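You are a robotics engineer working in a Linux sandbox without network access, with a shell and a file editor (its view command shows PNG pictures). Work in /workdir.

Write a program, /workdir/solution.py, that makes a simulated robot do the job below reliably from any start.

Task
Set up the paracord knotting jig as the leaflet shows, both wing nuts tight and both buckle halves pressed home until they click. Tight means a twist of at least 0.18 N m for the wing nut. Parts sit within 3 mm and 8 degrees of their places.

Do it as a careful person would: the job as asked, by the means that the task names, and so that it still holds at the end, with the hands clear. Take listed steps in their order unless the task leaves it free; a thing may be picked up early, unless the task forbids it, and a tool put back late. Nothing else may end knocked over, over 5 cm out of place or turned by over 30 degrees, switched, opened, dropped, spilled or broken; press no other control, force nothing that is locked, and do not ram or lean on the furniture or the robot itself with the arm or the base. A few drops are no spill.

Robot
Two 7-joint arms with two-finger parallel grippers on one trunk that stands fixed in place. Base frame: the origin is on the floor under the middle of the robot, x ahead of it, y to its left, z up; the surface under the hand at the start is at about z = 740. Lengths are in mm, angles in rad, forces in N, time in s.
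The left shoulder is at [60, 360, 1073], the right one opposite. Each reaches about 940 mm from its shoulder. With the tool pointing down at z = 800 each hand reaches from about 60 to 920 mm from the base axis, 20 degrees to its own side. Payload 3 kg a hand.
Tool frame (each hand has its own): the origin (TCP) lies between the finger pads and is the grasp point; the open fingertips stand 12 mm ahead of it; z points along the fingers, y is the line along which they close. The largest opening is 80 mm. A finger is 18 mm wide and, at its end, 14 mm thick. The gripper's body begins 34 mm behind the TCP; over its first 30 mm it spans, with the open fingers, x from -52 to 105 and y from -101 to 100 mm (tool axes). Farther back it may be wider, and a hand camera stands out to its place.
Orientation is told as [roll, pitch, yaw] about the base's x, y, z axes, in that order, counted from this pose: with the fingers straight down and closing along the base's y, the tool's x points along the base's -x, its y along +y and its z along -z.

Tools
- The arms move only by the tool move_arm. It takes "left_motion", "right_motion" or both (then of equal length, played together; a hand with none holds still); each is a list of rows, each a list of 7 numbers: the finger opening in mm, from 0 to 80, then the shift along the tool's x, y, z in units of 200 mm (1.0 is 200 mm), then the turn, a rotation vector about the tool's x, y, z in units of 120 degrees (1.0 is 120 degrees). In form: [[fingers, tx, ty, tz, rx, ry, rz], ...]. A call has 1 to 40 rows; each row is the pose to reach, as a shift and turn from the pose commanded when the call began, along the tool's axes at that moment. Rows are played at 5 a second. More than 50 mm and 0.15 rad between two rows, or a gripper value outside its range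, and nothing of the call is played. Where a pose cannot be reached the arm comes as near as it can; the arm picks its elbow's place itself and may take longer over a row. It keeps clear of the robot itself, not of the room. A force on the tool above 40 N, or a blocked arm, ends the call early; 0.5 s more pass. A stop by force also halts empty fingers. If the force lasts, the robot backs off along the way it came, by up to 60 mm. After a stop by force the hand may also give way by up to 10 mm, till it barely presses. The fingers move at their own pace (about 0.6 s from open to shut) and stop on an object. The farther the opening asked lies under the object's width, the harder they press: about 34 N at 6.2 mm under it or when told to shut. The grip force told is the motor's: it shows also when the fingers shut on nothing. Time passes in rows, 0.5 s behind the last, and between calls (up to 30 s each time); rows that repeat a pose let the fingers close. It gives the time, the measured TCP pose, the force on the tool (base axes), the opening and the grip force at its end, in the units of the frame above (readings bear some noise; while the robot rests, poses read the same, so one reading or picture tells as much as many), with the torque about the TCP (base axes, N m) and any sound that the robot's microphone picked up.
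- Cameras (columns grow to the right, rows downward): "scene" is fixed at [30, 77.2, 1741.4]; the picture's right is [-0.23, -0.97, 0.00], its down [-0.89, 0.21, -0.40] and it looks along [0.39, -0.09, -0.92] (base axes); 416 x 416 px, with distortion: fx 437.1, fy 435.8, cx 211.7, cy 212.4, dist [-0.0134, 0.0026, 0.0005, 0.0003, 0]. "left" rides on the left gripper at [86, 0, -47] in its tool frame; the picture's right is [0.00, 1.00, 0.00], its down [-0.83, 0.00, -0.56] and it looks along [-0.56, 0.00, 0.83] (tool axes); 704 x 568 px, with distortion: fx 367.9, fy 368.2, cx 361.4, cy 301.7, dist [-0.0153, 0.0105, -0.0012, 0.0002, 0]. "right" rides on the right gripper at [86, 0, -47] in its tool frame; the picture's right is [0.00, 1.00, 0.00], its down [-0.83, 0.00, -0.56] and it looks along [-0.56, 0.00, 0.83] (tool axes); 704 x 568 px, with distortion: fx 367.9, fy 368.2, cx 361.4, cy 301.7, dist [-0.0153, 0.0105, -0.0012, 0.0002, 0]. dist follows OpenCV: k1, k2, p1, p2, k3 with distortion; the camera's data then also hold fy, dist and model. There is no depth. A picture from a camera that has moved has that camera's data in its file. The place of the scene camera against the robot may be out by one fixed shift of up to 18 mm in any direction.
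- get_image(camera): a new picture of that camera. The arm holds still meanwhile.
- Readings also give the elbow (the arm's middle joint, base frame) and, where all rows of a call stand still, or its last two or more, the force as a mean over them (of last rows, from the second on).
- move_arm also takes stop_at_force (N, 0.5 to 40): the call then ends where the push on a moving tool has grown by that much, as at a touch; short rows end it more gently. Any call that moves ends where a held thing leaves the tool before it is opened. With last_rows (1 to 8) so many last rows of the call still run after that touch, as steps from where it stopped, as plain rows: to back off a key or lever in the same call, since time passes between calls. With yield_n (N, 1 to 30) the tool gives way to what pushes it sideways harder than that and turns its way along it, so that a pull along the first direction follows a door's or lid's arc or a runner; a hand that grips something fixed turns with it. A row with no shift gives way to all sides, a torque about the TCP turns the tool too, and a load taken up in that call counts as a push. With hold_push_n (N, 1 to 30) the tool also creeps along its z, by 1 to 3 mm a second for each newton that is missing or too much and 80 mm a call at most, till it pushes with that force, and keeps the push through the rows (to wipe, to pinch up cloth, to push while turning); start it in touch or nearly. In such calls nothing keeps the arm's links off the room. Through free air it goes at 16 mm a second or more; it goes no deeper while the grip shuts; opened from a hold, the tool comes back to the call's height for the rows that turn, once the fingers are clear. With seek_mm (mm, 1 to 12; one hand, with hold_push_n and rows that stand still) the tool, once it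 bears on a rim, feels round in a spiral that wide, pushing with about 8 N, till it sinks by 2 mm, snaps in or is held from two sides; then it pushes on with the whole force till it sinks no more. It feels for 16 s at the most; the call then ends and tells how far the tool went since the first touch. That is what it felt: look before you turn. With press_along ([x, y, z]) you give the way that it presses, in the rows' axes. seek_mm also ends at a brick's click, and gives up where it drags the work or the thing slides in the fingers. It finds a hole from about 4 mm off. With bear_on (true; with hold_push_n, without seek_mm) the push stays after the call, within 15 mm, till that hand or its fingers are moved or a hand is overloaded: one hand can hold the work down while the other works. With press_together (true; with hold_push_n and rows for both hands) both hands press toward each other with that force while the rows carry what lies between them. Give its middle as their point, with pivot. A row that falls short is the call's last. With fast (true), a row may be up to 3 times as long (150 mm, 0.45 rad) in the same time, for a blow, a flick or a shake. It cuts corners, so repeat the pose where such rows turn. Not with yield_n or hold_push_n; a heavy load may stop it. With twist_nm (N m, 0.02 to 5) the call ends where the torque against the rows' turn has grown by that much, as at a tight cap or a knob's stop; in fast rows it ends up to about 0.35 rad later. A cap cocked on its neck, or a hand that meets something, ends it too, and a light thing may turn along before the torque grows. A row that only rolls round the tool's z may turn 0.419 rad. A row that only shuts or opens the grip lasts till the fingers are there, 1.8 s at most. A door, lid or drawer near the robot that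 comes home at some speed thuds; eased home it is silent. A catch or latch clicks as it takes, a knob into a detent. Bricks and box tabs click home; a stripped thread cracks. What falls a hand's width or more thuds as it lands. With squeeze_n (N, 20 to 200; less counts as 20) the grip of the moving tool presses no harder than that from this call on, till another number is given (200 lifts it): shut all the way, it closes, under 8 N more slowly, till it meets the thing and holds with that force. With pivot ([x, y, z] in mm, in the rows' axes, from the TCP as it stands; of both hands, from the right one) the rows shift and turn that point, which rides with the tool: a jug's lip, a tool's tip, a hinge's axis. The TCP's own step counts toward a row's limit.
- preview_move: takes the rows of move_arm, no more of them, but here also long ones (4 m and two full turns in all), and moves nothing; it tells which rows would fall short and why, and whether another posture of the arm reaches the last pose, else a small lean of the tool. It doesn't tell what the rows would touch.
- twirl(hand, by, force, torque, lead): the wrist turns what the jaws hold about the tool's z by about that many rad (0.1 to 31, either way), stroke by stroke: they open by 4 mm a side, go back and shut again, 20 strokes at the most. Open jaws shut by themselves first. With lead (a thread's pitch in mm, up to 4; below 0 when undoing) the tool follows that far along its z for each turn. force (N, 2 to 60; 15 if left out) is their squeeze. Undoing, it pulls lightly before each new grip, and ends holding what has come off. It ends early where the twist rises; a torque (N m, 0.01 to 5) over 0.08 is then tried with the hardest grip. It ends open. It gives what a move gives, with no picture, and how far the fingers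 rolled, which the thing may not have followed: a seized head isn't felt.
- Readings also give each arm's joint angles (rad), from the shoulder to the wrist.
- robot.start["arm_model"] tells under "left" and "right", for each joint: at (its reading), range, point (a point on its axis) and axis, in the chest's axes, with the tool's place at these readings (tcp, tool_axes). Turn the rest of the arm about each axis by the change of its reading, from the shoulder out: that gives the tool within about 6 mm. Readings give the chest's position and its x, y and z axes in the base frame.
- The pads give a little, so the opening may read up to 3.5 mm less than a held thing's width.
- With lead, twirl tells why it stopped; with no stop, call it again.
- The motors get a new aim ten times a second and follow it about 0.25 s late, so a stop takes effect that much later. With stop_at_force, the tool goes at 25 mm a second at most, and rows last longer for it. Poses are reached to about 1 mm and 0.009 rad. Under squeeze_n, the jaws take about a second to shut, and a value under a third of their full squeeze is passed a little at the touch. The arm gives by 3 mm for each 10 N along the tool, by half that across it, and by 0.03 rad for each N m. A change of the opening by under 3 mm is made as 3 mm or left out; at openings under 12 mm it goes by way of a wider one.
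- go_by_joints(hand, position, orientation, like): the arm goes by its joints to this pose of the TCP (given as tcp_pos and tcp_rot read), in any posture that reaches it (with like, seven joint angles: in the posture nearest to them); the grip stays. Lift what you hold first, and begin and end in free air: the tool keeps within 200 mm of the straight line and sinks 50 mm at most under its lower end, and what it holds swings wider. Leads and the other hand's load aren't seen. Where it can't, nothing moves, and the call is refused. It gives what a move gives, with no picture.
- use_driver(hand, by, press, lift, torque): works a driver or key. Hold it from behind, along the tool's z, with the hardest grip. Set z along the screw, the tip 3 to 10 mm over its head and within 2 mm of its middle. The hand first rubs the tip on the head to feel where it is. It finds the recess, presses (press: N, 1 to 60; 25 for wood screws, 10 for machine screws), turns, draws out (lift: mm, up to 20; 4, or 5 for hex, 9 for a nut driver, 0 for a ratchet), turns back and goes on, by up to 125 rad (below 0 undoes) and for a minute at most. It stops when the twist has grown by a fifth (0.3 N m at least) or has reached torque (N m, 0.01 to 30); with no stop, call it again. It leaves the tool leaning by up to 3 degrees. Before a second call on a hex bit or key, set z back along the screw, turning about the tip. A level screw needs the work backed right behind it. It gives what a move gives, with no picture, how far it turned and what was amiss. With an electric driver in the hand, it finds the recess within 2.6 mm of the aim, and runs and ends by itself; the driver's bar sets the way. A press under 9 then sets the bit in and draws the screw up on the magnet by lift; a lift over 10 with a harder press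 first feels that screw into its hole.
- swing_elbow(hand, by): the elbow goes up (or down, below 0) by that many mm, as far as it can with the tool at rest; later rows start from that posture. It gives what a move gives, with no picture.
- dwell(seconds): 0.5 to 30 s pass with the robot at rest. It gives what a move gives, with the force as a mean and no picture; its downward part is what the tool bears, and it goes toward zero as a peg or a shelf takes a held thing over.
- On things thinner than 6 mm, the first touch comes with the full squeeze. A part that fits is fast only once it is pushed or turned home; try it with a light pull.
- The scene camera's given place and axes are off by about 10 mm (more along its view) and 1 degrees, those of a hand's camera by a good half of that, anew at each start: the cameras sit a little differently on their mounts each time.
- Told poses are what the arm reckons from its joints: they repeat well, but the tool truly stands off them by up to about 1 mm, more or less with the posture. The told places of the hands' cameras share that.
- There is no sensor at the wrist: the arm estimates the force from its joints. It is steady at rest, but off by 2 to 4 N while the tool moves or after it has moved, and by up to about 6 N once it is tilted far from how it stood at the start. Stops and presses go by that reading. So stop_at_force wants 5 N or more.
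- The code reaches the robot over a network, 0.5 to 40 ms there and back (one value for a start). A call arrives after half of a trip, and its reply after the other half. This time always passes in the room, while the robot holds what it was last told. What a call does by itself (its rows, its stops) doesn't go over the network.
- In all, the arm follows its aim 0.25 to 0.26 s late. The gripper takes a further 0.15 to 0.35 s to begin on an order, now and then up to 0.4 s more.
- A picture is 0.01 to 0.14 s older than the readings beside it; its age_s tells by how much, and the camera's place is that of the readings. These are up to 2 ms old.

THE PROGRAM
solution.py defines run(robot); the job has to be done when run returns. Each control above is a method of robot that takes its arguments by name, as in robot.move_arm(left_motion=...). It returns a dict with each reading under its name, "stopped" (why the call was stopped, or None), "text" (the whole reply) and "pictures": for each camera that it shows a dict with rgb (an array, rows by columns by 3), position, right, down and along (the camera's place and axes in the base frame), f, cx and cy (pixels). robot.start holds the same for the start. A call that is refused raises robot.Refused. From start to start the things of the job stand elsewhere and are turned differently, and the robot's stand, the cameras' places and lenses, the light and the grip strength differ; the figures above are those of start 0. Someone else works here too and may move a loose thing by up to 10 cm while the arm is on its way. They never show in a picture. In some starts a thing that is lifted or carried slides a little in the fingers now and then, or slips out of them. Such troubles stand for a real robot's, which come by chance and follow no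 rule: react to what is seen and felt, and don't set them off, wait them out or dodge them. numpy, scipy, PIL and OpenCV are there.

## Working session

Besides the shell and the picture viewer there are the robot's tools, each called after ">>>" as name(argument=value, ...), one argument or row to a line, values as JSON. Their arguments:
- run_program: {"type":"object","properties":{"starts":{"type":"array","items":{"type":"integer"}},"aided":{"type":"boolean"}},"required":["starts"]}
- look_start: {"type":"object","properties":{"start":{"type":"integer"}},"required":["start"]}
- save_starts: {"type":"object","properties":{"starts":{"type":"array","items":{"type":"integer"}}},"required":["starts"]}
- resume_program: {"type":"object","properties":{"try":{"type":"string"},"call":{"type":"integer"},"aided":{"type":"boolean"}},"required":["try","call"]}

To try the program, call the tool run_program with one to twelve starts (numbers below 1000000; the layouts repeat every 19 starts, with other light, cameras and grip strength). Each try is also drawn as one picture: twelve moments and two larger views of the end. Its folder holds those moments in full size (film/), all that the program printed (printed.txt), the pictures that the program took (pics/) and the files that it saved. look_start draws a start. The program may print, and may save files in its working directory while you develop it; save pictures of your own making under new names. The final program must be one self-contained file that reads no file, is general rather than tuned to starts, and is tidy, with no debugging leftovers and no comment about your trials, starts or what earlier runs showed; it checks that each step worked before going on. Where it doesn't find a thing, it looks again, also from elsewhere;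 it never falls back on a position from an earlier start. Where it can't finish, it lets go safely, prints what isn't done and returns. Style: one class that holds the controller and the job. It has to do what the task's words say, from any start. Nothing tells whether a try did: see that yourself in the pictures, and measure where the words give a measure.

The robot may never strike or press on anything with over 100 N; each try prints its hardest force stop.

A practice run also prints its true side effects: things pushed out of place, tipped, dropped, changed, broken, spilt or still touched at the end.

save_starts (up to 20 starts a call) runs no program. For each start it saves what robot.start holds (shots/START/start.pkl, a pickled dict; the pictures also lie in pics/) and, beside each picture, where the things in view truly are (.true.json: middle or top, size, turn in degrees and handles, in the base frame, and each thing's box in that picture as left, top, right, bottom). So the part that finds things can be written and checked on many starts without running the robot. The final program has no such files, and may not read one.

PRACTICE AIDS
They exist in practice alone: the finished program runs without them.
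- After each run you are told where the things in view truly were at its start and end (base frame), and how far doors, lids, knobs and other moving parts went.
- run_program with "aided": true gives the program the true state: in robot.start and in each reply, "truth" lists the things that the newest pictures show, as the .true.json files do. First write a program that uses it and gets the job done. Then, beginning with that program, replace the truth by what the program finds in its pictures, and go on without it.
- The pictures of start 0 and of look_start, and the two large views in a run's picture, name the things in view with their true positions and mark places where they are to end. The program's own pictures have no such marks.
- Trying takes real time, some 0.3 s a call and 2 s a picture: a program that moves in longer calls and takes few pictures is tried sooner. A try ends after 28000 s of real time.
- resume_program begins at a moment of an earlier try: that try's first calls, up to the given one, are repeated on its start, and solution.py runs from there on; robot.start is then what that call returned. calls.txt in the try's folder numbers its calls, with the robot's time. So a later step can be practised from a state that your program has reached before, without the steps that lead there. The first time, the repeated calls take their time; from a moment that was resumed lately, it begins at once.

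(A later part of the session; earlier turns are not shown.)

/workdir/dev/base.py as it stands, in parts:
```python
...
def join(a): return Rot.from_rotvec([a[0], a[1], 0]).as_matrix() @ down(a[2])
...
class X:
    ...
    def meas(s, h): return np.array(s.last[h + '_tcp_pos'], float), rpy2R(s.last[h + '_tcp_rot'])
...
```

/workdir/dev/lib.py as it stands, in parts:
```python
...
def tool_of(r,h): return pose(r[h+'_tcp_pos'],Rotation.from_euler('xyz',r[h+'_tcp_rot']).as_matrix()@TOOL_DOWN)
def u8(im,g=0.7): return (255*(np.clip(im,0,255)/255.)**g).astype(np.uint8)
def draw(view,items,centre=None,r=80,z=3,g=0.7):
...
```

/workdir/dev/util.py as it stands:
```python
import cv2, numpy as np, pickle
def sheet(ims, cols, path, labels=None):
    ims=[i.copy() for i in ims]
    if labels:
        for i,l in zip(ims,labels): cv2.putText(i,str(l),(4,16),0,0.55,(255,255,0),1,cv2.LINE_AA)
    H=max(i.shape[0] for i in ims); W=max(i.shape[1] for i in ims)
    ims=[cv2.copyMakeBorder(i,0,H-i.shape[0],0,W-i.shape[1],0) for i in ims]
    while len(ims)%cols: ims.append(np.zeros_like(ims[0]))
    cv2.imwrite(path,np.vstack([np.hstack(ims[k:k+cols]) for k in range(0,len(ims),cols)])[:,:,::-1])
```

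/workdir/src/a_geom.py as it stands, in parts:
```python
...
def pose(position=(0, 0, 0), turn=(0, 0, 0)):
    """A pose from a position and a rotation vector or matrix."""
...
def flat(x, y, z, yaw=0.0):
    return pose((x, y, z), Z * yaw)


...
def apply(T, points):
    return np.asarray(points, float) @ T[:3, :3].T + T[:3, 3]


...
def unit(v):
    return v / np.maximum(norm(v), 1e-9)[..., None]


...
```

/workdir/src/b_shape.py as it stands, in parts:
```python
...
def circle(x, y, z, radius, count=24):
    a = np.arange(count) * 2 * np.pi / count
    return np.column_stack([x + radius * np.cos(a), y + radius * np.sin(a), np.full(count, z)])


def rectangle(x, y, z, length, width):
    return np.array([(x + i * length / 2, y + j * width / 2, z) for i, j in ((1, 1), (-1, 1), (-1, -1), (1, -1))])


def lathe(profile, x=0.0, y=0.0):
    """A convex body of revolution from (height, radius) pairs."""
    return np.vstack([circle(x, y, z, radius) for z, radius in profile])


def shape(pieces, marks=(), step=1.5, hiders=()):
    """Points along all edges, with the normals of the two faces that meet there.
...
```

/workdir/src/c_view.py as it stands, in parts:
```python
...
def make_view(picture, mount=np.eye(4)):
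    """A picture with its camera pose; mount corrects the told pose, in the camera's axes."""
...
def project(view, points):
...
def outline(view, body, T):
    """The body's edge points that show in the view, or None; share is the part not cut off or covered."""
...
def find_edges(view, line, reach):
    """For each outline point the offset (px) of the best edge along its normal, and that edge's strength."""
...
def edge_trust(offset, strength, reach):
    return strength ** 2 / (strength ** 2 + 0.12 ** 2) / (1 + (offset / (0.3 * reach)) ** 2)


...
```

```bash
cd /workdir && cat src/c_view.py dev/lib.py dev/base.py
```

```text
# ---------------------------------------------------------------- pictures and edge fitting

def make_view(picture, mount=np.eye(4)):
    """A picture with its camera pose; mount corrects the told pose, in the camera's axes."""
    u, _, v = np.linalg.svd(np.column_stack([picture[k] for k in ("right", "down", "along")]))
    told = pose(picture["position"], u @ v)
    return Record(image=np.asarray(picture["rgb"], np.float32), told=told, camera=told @ mount, blockers=[], fields={},
                  focal=np.array([picture["f"], picture.get("fy", picture["f"])]),
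                  centre=np.array([picture["cx"], picture["cy"]]), dist=np.array(picture.get("dist", [0.0] * 5)))


def project(view, points):
    local = apply(inverse(view.camera), points)
    depth = np.maximum(local[..., 2], 1.0)
    x, y = np.clip(local[..., 0] / depth, -3, 3), np.clip(local[..., 1] / depth, -3, 3)
    k1, k2, p1, p2, k3 = view.dist
    r = x * x + y * y
    gain = 1 + r * (k1 + r * (k2 + r * k3))
    bent = [x * gain + 2 * p1 * x * y + p2 * (r + 2 * x * x), y * gain + p1 * (r + 2 * y * y) + 2 * p2 * x * y]
    return np.stack(bent, -1) * view.focal + view.centre


def on_level(view, pixel, z):
    """Where the pixel's ray meets the level z."""
    ray = view.camera[:3, :3] @ np.append((pixel - view.centre) / view.focal, 1.0)
    return view.camera[:3, 3] + ray * (z - view.camera[2, 3]) / min(ray[2], -0.05)


def sample(image, pixels):
    grid = np.asarray(pixels, np.float32).reshape(len(pixels), -1, 2)
    values = cv2.remap(image, grid, None, cv2.INTER_LINEAR, borderMode=cv2.BORDER_REPLICATE)
    return values.reshape(*np.shape(pixels)[:-1], -1)


def in_sight(view, points, border=4):
    pixels = project(view, points)
    seen = (pixels > border).all(1) & (pixels < np.array(view.image.shape[1::-1]) - 1 - border).all(1)
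    for body, T in view.blockers:
        if seen.any():
            seen[seen] = ~hidden(body, T, points[seen], view.camera[:3, 3])
    return seen


def outline(view, body, T):
    """The body's edge points that show in the view, or None; share is the part not cut off or covered."""
    eye = view.camera[:3, 3]
    sight = unit(apply(inverse(T), eye) - body.points)
    first, second = (body.first * sight).sum(1), (body.second * sight).sum(1)
    rim = (first > 0) != (second > 0)
    facing = np.minimum(first, second) > 0.12
    index = np.flatnonzero(rim | facing & (body.crease | body.mark))
    index = index[~hidden(body, T, apply(T, body.points[index]), eye)]
    points = apply(T, body.points[index])
    tangent = project(view, points + 0.5 * body.along[index] @ T[:3, :3].T) - project(view, points)
    length = 2 * norm(tangent) * norm(points - eye) / view.focal[0]
    weight = body.weight[index] * np.minimum(length, 1) * np.where(rim | body.mark, 1.0, 0.4)[index]
    seen = in_sight(view, points)
    if seen.sum() < 8:
        return None
    tangent = unit(tangent[seen])
    return Record(points=points[seen], pixels=project(view, points[seen]), tangent=tangent, weight=weight[seen],
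                  normal=tangent[:, ::-1] * [1, -1], share=weight[seen].sum() / weight.sum())


def stress_colour(values):
    """Changes of colour count more than changes of brightness, which shadows make too."""
    return 1.5 * values - values.mean(-1, keepdims=True)


def find_edges(view, line, reach):
    """For each outline point the offset (px) of the best edge along its normal, and that edge's strength."""
    steps = np.arange(-reach - 1.5, reach + 1.6, 0.5)
    spots = (line.pixels[:, None, None] + steps[:, None, None] * line.normal[:, None, None]
             + np.array([-1.0, 0.0, 1.0])[:, None] * line.tangent[:, None, None])
    profile = sample(view.image, spots).mean(2)
    slope = profile[:, 3:] + profile[:, 2:-1] - profile[:, 1:-2] - profile[:, :-3]
    strength = norm(stress_colour(slope / (profile.mean(1, keepdims=True) + 12))) / 2
    left, middle, right = strength[:, :-2], strength[:, 1:-1], strength[:, 2:]
    at = (steps[2:-3] + steps[3:-2]) / 2
    peaks = np.where((middle >= left) & (middle > right), middle, 0.0)
    best = np.argmax(peaks / (peaks + 0.25) * np.exp(-0.5 * (at / reach) ** 2), axis=1)
    a, b, c, peak = (v[np.arange(len(best)), best] for v in (left, middle, right, peaks))
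    return at[best] + np.clip(0.25 * (a - c) / np.minimum(a - 2 * b + c, -1e-6), -0.25, 0.25), peak


def pixel_rates(view, line, T):
    """How far each outline point moves along its normal (px) per mm and rad of the frame T."""
    local = apply(inverse(view.camera), line.points)
    scaled = line.normal * view.focal / local[:, 2:]
    push = np.column_stack([scaled, -(scaled * local[:, :2]).sum(1) / local[:, 2]]) @ view.camera[:3, :3].T
    return np.hstack([push @ T[:3, :3], np.cross(line.points - T[:3, 3], push) @ T[:3, :3]])


def edge_trust(offset, strength, reach):
    return strength ** 2 / (strength ** 2 + 0.12 ** 2) / (1 + (offset / (0.3 * reach)) ** 2)


def support(view, body, T):
    """The part of the outline that lies on edges of the picture, and the part that is in sight."""
    line = outline(view, body, T)
    if line is None:
        return 0.0, 0.0
    offset, strength = find_edges(view, line, 2)
    hits = strength ** 2 / (strength ** 2 + 0.1 ** 2) * np.exp(-0.5 * (offset / 0.8) ** 2)
    return np.average(hits, weights=line.weight), line.share


def refine(views, body, T, frame, slack, reaches=(4, 3, 2, 1.5, 1.5)):
    """Fit the pose to the edges. It may shift and turn in the given frame by about slack (3 mm, 3 rad)."""
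    slack, state = np.asarray(slack, float), np.zeros(6)
    held = inverse(frame) @ T
    for reach in reaches:
        now = frame @ pose(state[:3], state[3:])
        found = [(v, line) for v in views if (line := outline(v, body, now @ held))]
        if not found:
            break
        rates = np.vstack([pixel_rates(v, line, now) for v, line in found]) * slack
        offset, strength = np.hstack([find_edges(v, line, reach) for v, line in found])
        weight = np.hstack([line.weight for _, line in found])
        step, drift = np.zeros(6), state / np.maximum(slack, 1e-9)
        for width in (2.0, 1.3, 1.0):
            trust = weight * edge_trust(offset - rates @ step, strength, reach * width)
            step = np.linalg.solve(rates.T * trust @ rates + np.eye(6), rates.T @ (trust * offset) - drift)
        state += step * slack
    return frame @ pose(state[:3], state[3:]) @ held


def edge_field(view, blur):
    """Per pixel the three entries of the colour gradient's tensor."""
    if blur not in view.fields:
        smooth = stress_colour(np.log(cv2.GaussianBlur(view.image, (0, 0), blur) + 12))
        gx, gy = (cv2.Sobel(smooth, cv2.CV_32F, *d) * (0.25 * blur) for d in ((1, 0), (0, 1)))
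        view.fields[blur] = np.dstack([(gx * gx).sum(2), (gx * gy).sum(2), (gy * gy).sum(2)])
    return view.fields[blur]


def sweep(view, body, poses, span, axes=(X, Y), blur=1.2):
    """Slide each pose by up to span along two axes; gives (score, pose) of its best place, best first."""
    results = []
    for T in poses:
        line = outline(view, body, T)
        if line is None:
            continue
        keep = slice(None, None, 1 + len(line.points) // 160)
        points, pixels, (nx, ny) = line.points[keep], line.pixels[keep], line.normal[keep].T[:, :, None]
        step = 1.3 * blur * norm(T[:3, 3] - view.camera[:3, 3]) / view.focal[0]
        ticks = np.arange(-int(span / step), int(span / step) + 1) * step
        shifts = np.array([(a, b) for a in ticks for b in ticks])
        rates = np.stack([project(view, points + axis) - pixels for axis in axes], 1)
        xx, xy, yy = np.moveaxis(sample(edge_field(view, blur), pixels[:, None] + shifts @ rates), -1, 0)
        across = np.maximum(xx * nx * nx + 2 * xy * nx * ny + yy * ny * ny, 0)
        edge = np.maximum(np.sqrt(across) - np.sqrt(np.maximum(xx + yy - across, 0)), 0)
        scores = np.average(edge / (edge + 0.2), axis=0, weights=line.weight[keep])
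        results.append((scores.max(), moved(T, shifts[scores.argmax()] @ np.array(axes))))
    return sorted(results, key=lambda r: -r[0])


def top_view(view, frame, half, scale):
    """The picture laid onto the xy plane of a frame: rows run along its y, columns along its x."""
    xs, ys = (np.arange(-h, h + scale / 2, scale) for h in half)
    points = apply(frame, np.dstack([*np.meshgrid(xs, ys), np.zeros((len(ys), len(xs)))]))
    return sample(view.image, project(view, points)), points


import sys,glob,pickle,json,time
sys.path.insert(0,'/workdir/dev')
from util import sheet
for _f in sorted(glob.glob('/workdir/src/[a-z]_*.py')): exec(compile(open(_f).read(),_f,'exec'))
np.set_printoptions(precision=2,suppress=True,linewidth=170)
def data(i): return pickle.load(open(glob.glob(f'/workdir/runs/00[789]_start{i}/log.pkl')[0],'rb'))
def tool_of(r,h): return pose(r[h+'_tcp_pos'],Rotation.from_euler('xyz',r[h+'_tcp_rot']).as_matrix()@TOOL_DOWN)
def u8(im,g=0.7): return (255*(np.clip(im,0,255)/255.)**g).astype(np.uint8)
def draw(view,items,centre=None,r=80,z=3,g=0.7):
    if centre is None: c=np.array([352,284]); x0,y0,w,h=0,0,704,568
    else:
        c=project(view,np.array(centre,float)); x0,y0,w,h=int(c[0]-r),int(c[1]-r),2*r,2*r
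    M=np.array([[z,0,-x0*z],[0,z,-y0*z]],float)
    im=cv2.warpAffine(u8(view.image,g),M,(int(w*z),int(h*z)),flags=cv2.INTER_CUBIC)
    for k,(b,T) in enumerate(items):
        l=outline(view,b,T)
        if l is None: continue
        for p in l.pixels: cv2.circle(im,tuple((((p-[x0,y0])*z)*8).round().astype(int)),6,[(0,255,255),(255,0,255),(255,255,0)][k%3],-1,cv2.LINE_AA,3)
    return np.ascontiguousarray(im[::-1,::-1])
def ortho(view,F,half,sc=0.15,tick=5,g=0.6):
    im,_=top_view(view,F,half,sc); im=np.ascontiguousarray(u8(im,g)[::-1]); ov=im.copy()
    for ax in (0,1):
        for t in range(-int(half[ax]//tick)*tick,int(half[ax])+1,tick):
            c=(255,255,0) if t==0 else (0,255,255)
            if ax==0: p=int(round((t+half[0])/sc)); cv2.line(ov,(p,0),(p,9999),c,1); cv2.putText(im,str(t),(p-8,im.shape[0]-3),0,0.33,(255,255,255)) if t%(2*tick)==0 else 0
            else: p=int(round((half[1]-t)/sc)); cv2.line(ov,(0,p),(9999,p),c,1); cv2.putText(im,str(t),(0,p+3),0,0.33,(255,255,255)) if t%(2*tick)==0 else 0
    return cv2.addWeighted(im,0.8,ov,0.2,0)
import numpy as np, cv2, pickle, time
from scipy.spatial.transform import Rotation as Rot
R0 = np.diag([-1., 1., -1.])
def rpy2R(r): return Rot.from_euler('xyz', r).as_matrix() @ R0
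def R2rpy(R): return Rot.from_matrix(R @ R0).as_euler('xyz')
def down(yaw=0., pitch=0., roll=0.): return rpy2R([roll, pitch, yaw])
CAMP = np.array([86., 0, -47]); CAMA = np.array([-0.5624, 0, 0.8268])
def join(a): return Rot.from_rotvec([a[0], a[1], 0]).as_matrix() @ down(a[2])
def split(h, p, R):
    ax = np.cross([0, 0, -1.], R[:, 2]); n = np.linalg.norm(ax)
    sw = ax / max(n, 1e-9) * np.arctan2(n, -R[2, 2])
    T = Rot.from_rotvec(-sw).as_matrix() @ R @ R0
    sg = 1 if h == 'left' else -1
    mid = np.arctan2(p[1] - 360 * sg, p[0] - 60) - 0.785 * sg
    return np.array([sw[0], sw[1], mid + (np.arctan2(T[1, 0], T[0, 0]) - mid + np.pi) % (2 * np.pi) - np.pi])
class X:
    def __init__(s, robot):
        s.r = robot; s.last = robot.start; s.cmd = {}; s.g = {}; s.log = []
        for h in ('left', 'right'):
            s.cmd[h] = s.meas(h); s.g[h] = s.last[h + '_gripper_width']
    def meas(s, h): return np.array(s.last[h + '_tcp_pos'], float), rpy2R(s.last[h + '_tcp_rot'])
    def rows(s, h, poses, g):
        p0, Ra = s.cmd[h]
        return [[float(g)] + list(map(float, Ra.T @ (p - p0) / 200)) + list(map(float, Rot.from_matrix(Ra.T @ R).as_rotvec() / np.radians(120))) for p, R in poses]
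    def go(s, h, p=None, R=None, g=None, step=45, rstep=0.14, hold=0, **kw):
        p0, Ra = s.cmd[h]
        p = p0 if p is None else np.array(p, float); R = Ra if R is None else R
        g = s.g[h] if g is None else g
        a, b = split(h, p0, Ra), split(h, p, R)
        n = max(1, int(np.ceil(np.linalg.norm(p - p0) / step)), int(np.ceil(np.linalg.norm(b - a) / rstep)))
        poses = [(p0 + (p - p0) * k / n, join(a + (b - a) * k / n)) for k in range(1, n + 1)] + [(p, R)] * hold
        while poses:
            part, poses = poses[:40], poses[40:]
            s.last = s.r.move_arm(**{h + '_motion': s.rows(h, part, g)}, **kw)
            s.g[h] = g; s.cmd[h] = part[-1]
            if np.linalg.norm(s.meas(h)[0] - part[-1][0]) > 6 and not s.last['stopped']: print('SHORT', h, part[-1][0].round(), s.meas(h)[0], s.last[h+'_joint angles'])
            if s.last['stopped'] or np.linalg.norm(s.meas(h)[0] - part[-1][0]) > 6 or 'hold_push_n' in kw or 'yield_n' in kw:
                s.cmd[h] = s.meas(h); break
        return s.last
    def show(s, h, tag=''):
        l = s.last; p, R = s.meas(h)
        print(tag, 't', l['time_s'], h, l[h+'_tcp_pos'], l[h+'_tcp_rot'], 'err', np.round(p - s.cmd[h][0], 1), 'F', l[h+'_contact_force'], 'T', l[h+'_wrist_torque'], 'w', l[h+'_gripper_width'], l[h+'_gripper_force'], 'stop', l['stopped'])
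    def pic(s, c, tag=''):
        r = s.r.get_image(camera=c)
        s.log.append((tag, c, r)); return r
    def look(s, h, target, dist, R):
        cam = np.array(target, float) - dist * (R @ CAMA)
        return s.go(h, cam - R @ CAMP, R)
    def save(s, name='log.pkl'): pickle.dump(s.log, open(name, 'wb'))
```

View /workdir/start0/pics/000_scene.png

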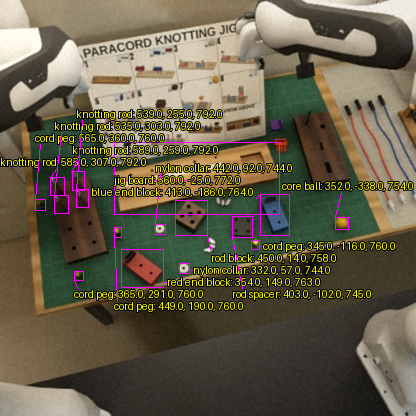

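```bash
cd /workdir && cat dev/util.py && python -c "
exec(open('dev/lib.py').read())
L=pickle.load(open('runs/004_start0/log.pkl','rb'))
for i,(tag,h,r,p) in enumerate(L): print(i,tag,h,r[h+'_tcp_pos'],r[h+'_tcp_rot'],r[h+'_gripper_width'])
print(L[0][3].keys())
" | head -90; ls shots/0 shots/0/* runs/004_start0 | head -40
```

```text
import cv2, numpy as np, pickle
def sheet(ims, cols, path, labels=None):
    ims=[i.copy() for i in ims]
    if labels:
        for i,l in zip(ims,labels): cv2.putText(i,str(l),(4,16),0,0.55,(255,255,0),1,cv2.LINE_AA)
    H=max(i.shape[0] for i in ims); W=max(i.shape[1] for i in ims)
    ims=[cv2.copyMakeBorder(i,0,H-i.shape[0],0,W-i.shape[1],0) for i in ims]
    while len(ims)%cols: ims.append(np.zeros_like(ims[0]))
    cv2.imwrite(path,np.vstack([np.hstack(ims[k:k+cols]) for k in range(0,len(ims),cols)])[:,:,::-1])
0 cal right [500.1, -79.9, 880.1] [-0.003, -0.002, -1.197] 80.0
1 cal right [499.6, -79.6, 880.5] [0.002, 0.004, -0.597] 80.0
2 cal right [499.7, -80.3, 880.6] [0.0, 0.004, 0.0] 80.0
3 cal right [500.3, -79.8, 880.2] [0.004, 0.002, 0.602] 80.0
4 cal right [499.6, -80.2, 880.1] [0.003, 0.004, 1.197] 80.0
5 cal right [440.3, -80.0, 880.4] [0.002, 0.002, -0.005] 80.0
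6 cal right [500.0, -160.8, 880.1] [0.002, 0.002, -0.003] 80.0
7 cal right [499.9, -80.0, 960.1] [0.0, 0.0, -0.003] 80.0
8 cal right [459.8, -80.1, 880.8] [0.002, 0.497, 0.0] 80.0
9 cal right [500.5, -80.7, 880.1] [0.349, 0.004, 0.002] 80.0
10 cal right [500.5, -80.4, 880.2] [-0.349, 0.0, -0.001] 80.0
11 fing right [499.9, -79.8, 880.1] [-0.001, -0.002, -0.004] 60.0
12 fing right [499.9, -79.8, 880.1] [-0.001, -0.002, -0.004] 40.0
13 fing right [499.9, -79.8, 880.1] [-0.001, -0.002, -0.004] 20.0
14 fing right [499.9, -79.8, 880.1] [-0.001, -0.002, -0.004] 0.0
15 fing right [499.9, -79.8, 880.1] [-0.001, -0.002, -0.004] 80.0
16 blue right [420.1, -185.8, 833.3] [-0.002, 0.0, -0.003] 80.0
17 blue right [455.3, -185.6, 820.0] [0.0, 0.552, 0.002] 80.0
18 blue right [408.8, -199.3, 832.8] [0.002, -0.301, 1.297] 80.0
19 spacer right [409.7, -101.8, 819.4] [0.0, 0.0, -0.003] 80.0
20 spacer right [444.8, -102.0, 805.3] [0.0, 0.55, 0.001] 80.0
21 spacer right [398.9, -115.2, 818.5] [-0.002, -0.299, 1.299] 80.0
22 nut right [462.1, -67.9, 819.0] [-0.002, 0.0, 0.004] 80.0
23 nut right [496.6, -68.1, 804.8] [0.0, 0.553, 0.0] 80.0
24 nut right [451.3, -80.7, 817.9] [0.0, -0.3, 1.302] 80.0
25 block right [456.8, 14.1, 839.3] [-0.002, 0.0, 0.002] 80.0
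26 block right [492.6, 13.9, 825.1] [0.003, 0.55, 0.004] 80.0
27 block right [446.1, 1.3, 838.3] [-0.003, -0.297, 1.299] 80.0
28 peg right [352.4, -115.8, 829.4] [0.0, 0.0, -0.002] 80.0
29 peg right [386.7, -116.0, 814.9] [-0.002, 0.553, 0.0] 80.0
30 peg right [341.5, -128.7, 827.7] [-0.002, -0.3, 1.297] 80.0
31 collar right [449.6, 91.5, 814.1] [0.0, 0.0, 0.003] 80.0
32 collar right [484.3, 91.2, 800.4] [0.002, 0.55, -0.002] 80.0
33 collar right [438.5, 78.6, 813.4] [0.003, -0.302, 1.295] 80.0
34 orange right [572.6, -262.6, 834.6] [0.005, 0.001, 0.002] 80.0
35 orange right [620.6, -261.9, 825.0] [-0.002, 0.553, -0.002] 80.0
36 orange right [554.3, -283.1, 828.5] [0.002, -0.302, 0.7] 80.0
37 purple right [632.9, -270.4, 834.8] [-0.002, -0.001, 0.0] 80.0
38 purple right [681.0, -270.9, 880.6] [0.0, 0.54, -0.003] 80.0
39 purple right [614.5, -291.9, 828.3] [0.003, -0.299, 0.698] 80.0
40 ball right [358.9, -338.3, 824.2] [-0.003, 0.003, 0.0] 80.0
41 ball right [393.8, -338.2, 810.4] [0.005, 0.553, 0.005] 80.0
42 ball right [348.4, -351.7, 823.7] [0.004, -0.3, 1.3] 80.0
43 stud right [537.7, -90.0, 870.2] [0.0, 0.002, -0.002] 80.0
44 stud right [585.7, -90.9, 859.6] [0.0, 0.555, -0.003] 80.0
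45 stud right [536.3, -122.1, 863.0] [0.003, -0.298, 1.3] 80.0
46 pocket right [553.1, -180.5, 849.2] [0.0, 0.005, 0.002] 80.0
47 pocket right [600.9, -180.2, 840.2] [0.0, 0.553, 0.004] 80.0
48 pocket right [534.4, -201.5, 843.9] [0.0, -0.297, 0.696] 80.0
49 fid right [623.7, -350.5, 889.9] [0.002, 0.001, 0.003] 80.0
50 fid right [670.9, -350.0, 880.1] [-0.002, 0.555, 0.002] 80.0
51 fid right [604.2, -371.5, 883.8] [0.0, -0.298, 0.698] 80.0
52 cal left [501.1, 59.9, 879.0] [-0.002, 0.002, -1.195] 80.0
53 cal left [501.1, 59.8, 879.1] [-0.004, 0.0, -0.597] 80.0
54 cal left [501.2, 59.9, 879.1] [-0.005, 0.0, 0.0] 80.0
55 cal left [501.2, 59.9, 878.9] [0.002, -0.002, 0.604] 80.0
56 cal left [500.9, 60.1, 878.9] [0.002, -0.001, 1.202] 80.0
57 cal left [441.2, 59.5, 879.3] [0.0, -0.002, 0.0] 80.0
58 cal left [501.2, -20.1, 878.9] [0.002, 0.0, 0.002] 80.0
59 cal left [501.1, 60.4, 959.1] [0.0, -0.002, 0.002] 80.0
60 cal left [461.0, 59.9, 879.4] [-0.002, 0.497, 0.007] 80.0
61 cal left [501.0, 59.6, 879.7] [0.344, 0.0, 0.002] 80.0
62 cal left [500.9, 60.4, 878.5] [-0.348, 0.0, 0.0] 80.0
63 red left [362.1, 148.8, 833.0] [-0.002, 0.0, 0.003] 80.0
64 red left [397.0, 148.9, 818.5] [0.003, 0.548, 0.002] 80.0
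65 red left [351.7, 161.4, 832.2] [0.004, -0.302, -1.3] 80.0
66 nut2 left [382.8, -4.8, 817.3] [0.002, 0.0, -0.001] 80.0
67 nut2 left [418.3, -4.5, 803.7] [0.002, 0.548, 0.005] 80.0
68 nut2 left [373.1, 7.5, 817.2] [0.0, -0.3, -1.297] 80.0
69 peg2 left [372.6, 290.5, 827.8] [0.002, -0.002, 0.004] 80.0
70 peg2 left [407.9, 290.3, 814.1] [-0.002, 0.55, 0.0] 80.0
71 peg2 left [362.1, 303.0, 826.7] [0.004, -0.297, -1.297] 80.0
72 rod left [521.9, 280.0, 916.4] [0.002, -0.003, 0.0] 80.0
73 rod left [577.4, 279.9, 908.8] [0.0, 0.549, 0.005] 80.0
74 rod left [525.1, 322.8, 907.2] [0.0, -0.304, -1.297] 80.0
75 stud2 left [530.9, 150.2, 881.5] [-0.002, 0.002, 0.002] 80.0
76 stud2 left [586.3, 149.8, 874.3] [0.0, 0.55, 0.002] 80.0
77 stud2 left [533.3, 192.7, 872.2] [0.004, -0.302, -1.3] 80.0
dict_keys(['position', 'right', 'down', 'along', 'f', 'cx', 'cy', 'fy', 'dist', 'model', 'age_s', 'rgb'])
shots/0/start.pkl

runs/004_start0:
calls.txt
film
film.png
log.pkl
pics
printed.txt
solution.py

shots/0:
pics
start.pkl

shots/0/pics:
000_left.json
000_left.png
000_left.true.json
000_right.json
000_right.png
000_right.true.json
000_scene.json
000_scene.png
000_scene.true.json
```

```bash
cd /workdir && python -c "
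exec(open('dev/lib.py').read())
L=pickle.load(open('runs/004_start0/log.pkl','rb'))
sheet([u8(np.asarray(L[i][3]['rgb'],float),0.8)[::-1,::-1] for i in (7,8,14,12)],2,'dev/v/a.png',['7','8','14','12'])
t=json.load(open('shots/0/pics/000_scene.true.json'))
for e in t: print(e)
" | cut -c1-260
```

```text
time_s
things
```

View /workdir/dev/v/a.png

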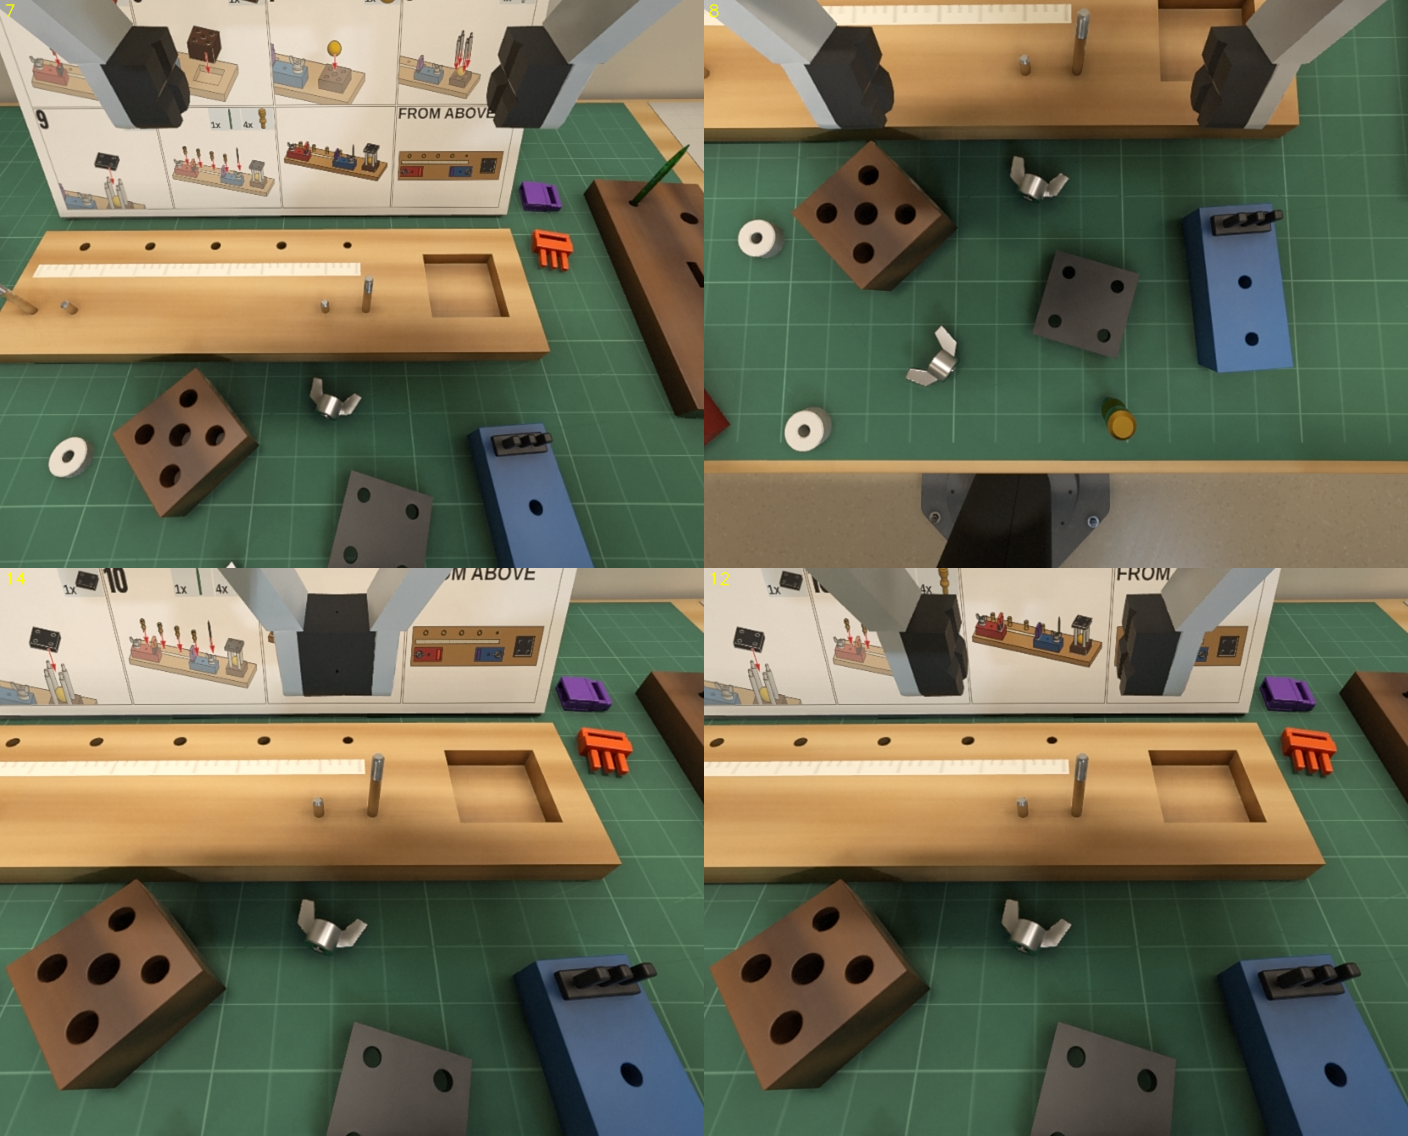

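```bash
cd /workdir && python -c "
import json
t=json.load(open('shots/0/pics/000_scene.true.json'))['things']
for e in t: print(e)
" | cut -c1-230 | head -8
cat >> dev/lib.py <<'E'
from scipy.spatial import cKDTree
def icp(P,free,build,reaches=(4,3,2,1.5,1.5),prior={},quiet=False):
    """build(P)->list of (view,body,T); generic parameter fit (dev only)."""
    P=dict(P); P0=dict(P)
    for reach in reaches:
        items=build(P); meas=[]
        for v,b,T in items:
            l=outline(v,b,T)
            if l is None: meas.append(None); continue
            o,s=find_edges(v,l,reach); meas.append((l,o,s))
        J=[]
        for k in free:
            h=0.002 if k.startswith('a') else 0.1
            Q=dict(P); Q[k]+=h; col=[]
            for (v,b,T),m in zip(build(Q),meas):
                if m is None: continue
                l=m[0]; px=project(v,apply(T,b.points)); 
                # match: same orientation, nearest in 3D
                b3=np.hstack([apply(T,b.points),b.along@T[:3,:3].T*0]); 
                tg=unit(project(v,apply(T,b.points+0.5*b.along))-px)
                key=lambda p,t: np.hstack([p,3*np.column_stack([t[:,0]**2-t[:,1]**2,2*t[:,0]*t[:,1]])])
                d,i=cKDTree(key(b3[:,:3],tg)).query(key(l.points,l.tangent))
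                n=tg[i][:,::-1]*[1,-1]; n*=np.sign((n*l.normal).sum(1))[:,None]
                col.append(np.where(d<2,((px[i]-l.pixels)*n).sum(1)/h,0))
            J.append(np.concatenate(col))
        J=np.array(J).T
        o=np.concatenate([m[1] for m in meas if m]); s=np.concatenate([m[2] for m in meas if m]); w=np.concatenate([m[0].weight for m in meas if m])
        sig=np.array([prior.get(k,0.05 if k.startswith('a') else 5.) for k in free]); dr=np.array([P[k]-P0[k] for k in free])
        st=np.zeros(len(free))
        for wd in (2,1.3,1):
            t=w*edge_trust(o-J@st,s,reach*wd); A=J.T*t@J+np.diag(1/sig**2)
            st=np.linalg.solve(A,J.T@(t*o)-dr/sig**2)
        for k,d in zip(free,st): P[k]+=d
    r=o-J@st; sd=np.sqrt(np.diag(np.linalg.inv(A)))
    if not quiet: print('rms',np.sqrt(np.average(r**2,weights=t)).round(3),'trust',(t.sum()/w.sum()).round(2),' '.join(f'{k}={P[k]:.4f}' if k.startswith('a') else f'{k}={P[k]:.2f}±{e:.2f}' for k,e in zip(free,sd)))
    return P
E
cat > dev/m1.py <<'E'
exec(open('dev/lib.py').read())
L=pickle.load(open('runs/004_start0/log.pkl','rb'))
def board(P):
    marks=[circle(P['h0']+P['hd']*i,P['hy'],0,P['hr']) for i in range(4)]+[circle(P['fx'],P['hy'],0,P['fr']),rectangle(P['rx'],P['ry'],0,P['rl'],P['rw']),rectangle(P['px'],P['py'],0,P['pl'],P['pl'])]
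    pcs=[box((-P['L'],P['L']),(-P['W'],P['W']),(-20,0))]
    for x in ('s0','s1'): pcs.append(lathe([(0,P['sr']),(P['sh'],P['sr'])],P[x],P['sy']))
    for x in ('d0','d1'): pcs.append(lathe([(0,P['dr']),(P['dh'],P['dr'])],P[x],P['sy']))
    return shape(pcs,marks,step=2)
P=dict(L=200,W=55,h0=-160,hd=55,hy=38,hr=4.25,fx=60,fr=3.35,rx=-60,ry=14,rl=260,rw=12,px=150,py=0,pl=57,s0=-174,s1=74,d0=-144,d1=44,sy=-22,sr=3,sh=44,dr=3,dh=12,x=560,y=-25,z=760,ab=-np.pi/2)
t=[e for e in json.load(open('shots/0/pics/000_scene.true.json'))['things'] if 'board' in e['name']][0]; print(t)
for h,m in (('right',(-1.7,-.5,1.2,.009,.005,0)),('left',(1.7,2.5,8.6,-.01,-.0033,.009))):
    for k,v in zip(('x','y','z'),m[:3]): P[h[0]+'m'+k]=v
    for k,v in zip(('x','y','z'),m[3:]): P['a'+h[0]+k]=v
def mount(P,h): return pose([P[h[0]+'m'+k] for k in 'xyz'],[P['a'+h[0]+k] for k in 'xyz'])
idx=list(range(0,11))+list(range(43,49))+list(range(52,63))+[75,76,77]
V={i:make_view(L[i][3]) for i in idx}
FING=shape([box((-12,12),(s*38,s*62),(-40,13)) for s in (1,-1)]+[box((-20,20),(s*45,s*100),(-60,-10)) for s in (1,-1)])
def build(P):
    b=board(P); T=flat(P['x'],P['y'],P['z'],P['ab']); out=[]
    for i in idx:
        v=Record(**vars(V[i])); v.camera=v.told@mount(P,L[i][1]); v.blockers=[(FING,tool_of(L[i][2],L[i][1]))]; out.append((v,b,T))
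    return out
if __name__=='__main__':
    mo=[a+h+'m'*(a=='')+k for h in 'rl' for a in ('','a') for k in 'xyz']
    P=icp(P,['x','y','ab'],build,(8,6,4))
    P=icp(P,['x','y','ab','z']+mo,build,(4,3,2))
    P=icp(P,[k for k in P],build,(3,2,2,1.5))
    pickle.dump(P,open('dev/P0.pkl','wb'))
    it=build(P); sheet([draw(it[k][0],[it[k][1:]],None,z=1) for k in (7,11,14,-3)],2,'dev/v/a.png')
E
time python dev/m1.py
```

```text
{'name': 'jig board', 'centre': [560.0, -25.0, 772.0], 'size': [400.0, 110.0, 64.0], 'yaw': -90.0, 'tilt': 0, 'foot_top_z': [740.0, 804.0], 'box': [114, 142, 279, 214]}
{'name': 'red end block', 'centre': [354.0, 149.0, 763.0], 'size': [88.0, 40.0, 46.0], 'yaw': 40.0, 'tilt': 0, 'foot_top_z': [740.0, 786.0], 'box': [121, 249, 163, 287]}
{'name': 'nylon collar', 'centre': [442.0, 92.0, 744.0], 'size': [22.0, 22.0, 9.0], 'yaw': 72.0, 'tilt': 0, 'foot_top_z': [740.0, 749.0], 'box': [155, 224, 165, 234]}
{'name': 'blue end block', 'centre': [413.0, -186.0, 764.0], 'size': [88.0, 40.0, 48.0], 'yaw': 4.0, 'tilt': 0, 'foot_top_z': [740.0, 788.0], 'box': [260, 194, 289, 235]}
{'name': 'nylon collar', 'centre': [332.0, 57.0, 744.0], 'size': [22.0, 22.0, 9.0], 'yaw': 97.0, 'tilt': 0, 'foot_top_z': [740.0, 749.0], 'box': [179, 263, 189, 273]}
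{'name': 'rod block', 'centre': [450.0, 14.0, 758.0], 'size': [56.0, 56.0, 36.0], 'yaw': -136.0, 'tilt': 0, 'foot_top_z': [740.0, 776.0], 'box': [175, 200, 207, 235]}
{'name': 'knotting rod', 'centre': [585.0, 307.0, 792.0], 'size': [10.0, 10.0, 95.0], 'yaw': -85.0, 'tilt': 0, 'foot_top_z': [745.0, 840.0], 'box': [50, 177, 64, 195]}
{'name': 'cord peg', 'centre': [365.0, 291.0, 760.0], 'size': [14.0, 14.0, 40.0], 'yaw': 89.0, 'tilt': 0, 'foot_top_z': [740.0, 780.0], 'box': [74, 271, 83, 280]}
{'name': 'jig board', 'centre': [560.0, -25.0, 772.0], 'size': [400.0, 110.0, 64.0], 'yaw': -90.0, 'tilt': 0, 'foot_top_z': [740.0, 804.0], 'box': [114, 142, 279, 214]}
rms 0.893 trust 0.55 x=560.56±0.01 y=-24.60±0.01 ab=-1.5732
rms 0.518 trust 0.47 x=560.41±0.02 y=-24.86±0.02 ab=-1.5733 z=760.62±0.04 rmx=-1.18±0.05 rmy=-0.55±0.06 rmz=1.20±0.04 arx=0.0060 ary=0.0018 arz=0.0041 lmx=2.26±0.06 lmy=1.92±0.06 lmz=7.39±0.04 alx=-0.0120 aly=-0.0072 alz=0.0112
rms 0.421 trust 0.43 L=200.40±0.04 W=55.05±0.02 h0=-160.25±0.09 hd=55.06±0.04 hy=37.72±0.04 hr=4.18±0.03 fx=59.89±0.10 fr=3.42±0.06 rx=-60.22±0.08 ry=13.93±0.02 rl=260.35±0.16 rw=12.20±0.03 px=150.00±0.04 py=-0.23±0.03 pl=57.31±0.04 s0=-175.30±0.07 s1=72.81±0.05 d0=-145.12±0.10 d1=42.83±0.07 sy=-22.39±0.04 sr=2.82±0.02 sh=43.04±0.11 dr=2.84±0.04 dh=10.60±0.12 x=560.49±0.03 y=-25.22±0.03 z=760.43±0.04 ab=-1.5724 rmx=-0.90±0.05 rmy=-0.51±0.06 rmz=0.79±0.05 arx=0.0068 ary=0.0005 arz=0.0033 lmx=2.34±0.06 lmy=1.53±0.07 lmz=7.13±0.06 alx=-0.0127 aly=-0.0074 alz=0.0105
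real	0m32.690s
user	0m32.950s
sys	0m0.653s
```

View /workdir/dev/v/a.png

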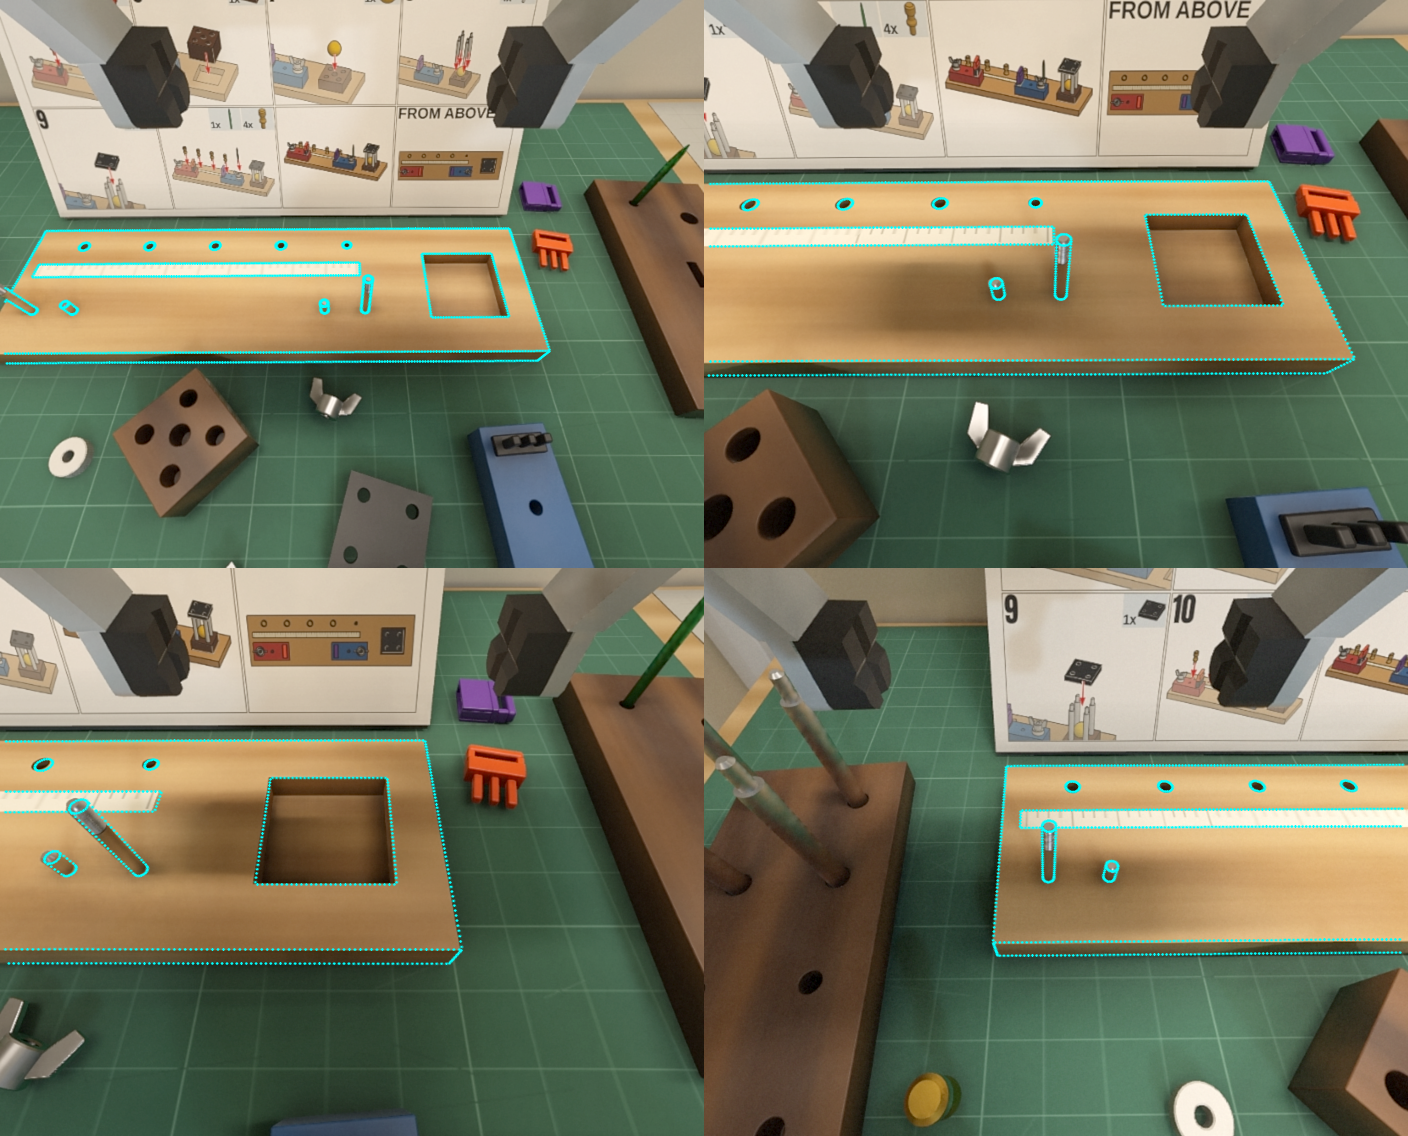

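```bash
cd /workdir && cat > dev/m2.py <<'E'
exec(open('dev/lib.py').read())
L=pickle.load(open('runs/004_start0/log.pkl','rb')); P0=pickle.load(open('dev/P0.pkl','rb'))
def mount(P,h): return pose([P[h[0]+'m'+k] for k in 'xyz'],[P['a'+h[0]+k] for k in 'xyz'])
V=[make_view(e[3],mount(P0,e[1])) for e in L]
def tagged(t): return [V[i] for i,e in enumerate(L) if e[0]==t]
def aim(t):
    vs=tagged(t); A=np.zeros((3,3)); b=np.zeros(3)
    for v in vs:
        d=v.camera[:3,2]; M=np.eye(3)-np.outer(d,d); A+=M; b+=M@v.camera[:3,3]
    return np.linalg.solve(A,b)
E
python -c "
exec(open('dev/m2.py').read())
ims=[]
for t,c in (('blue',(440,-184,772)),('red',(380,170,772)),('orange',aim('orange')),('purple',aim('purple'))):
    print(t,aim(t))
    ims+=[draw(v,[],c,r=78,z=2.5,g=0.5) for v in tagged(t)]
sheet(ims,3,'dev/v/a.png')
"
```

```text
blue [ 411.09 -187.09  763.46]
red [358.23 149.86 768.2 ]
orange [ 577.22 -263.25  744.08]
purple [ 640.49 -271.26  741.36]
```

View /workdir/dev/v/a.png

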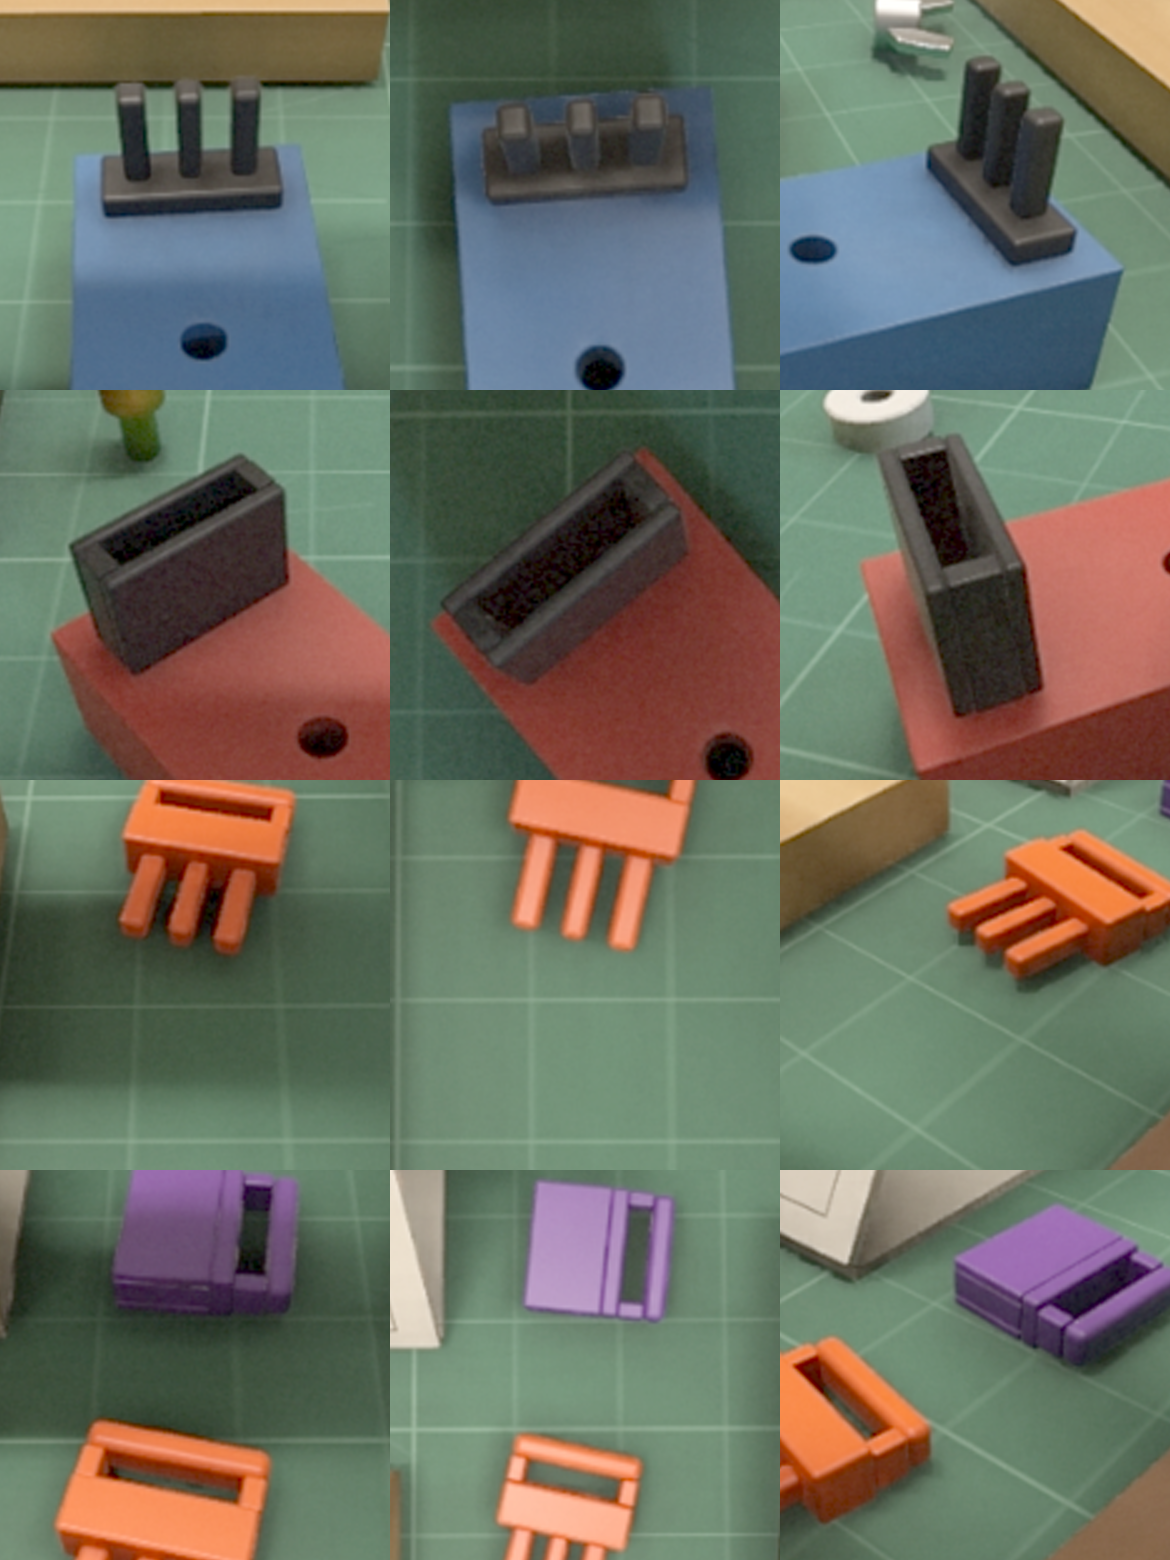

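```bash
cd /workdir && python -c "
exec(open('dev/m2.py').read())
ims=[]
for t,c,r in (('nut',aim('nut'),55),('nut2',aim('nut2'),55),('peg',aim('peg'),65),('fid',aim('fid'),98)):
    print(t,aim(t))
    ims+=[draw(v,[],c,r=r,z=195/r,g=0.6) for v in tagged(t)]
sheet(ims,3,'dev/v/a.png')
"
```

```text
nut [452.99 -69.26 749.15]
nut2 [379.24  -3.99 752.83]
peg [ 343.23 -117.14  758.94]
fid [ 627.66 -351.71  799.28]
```

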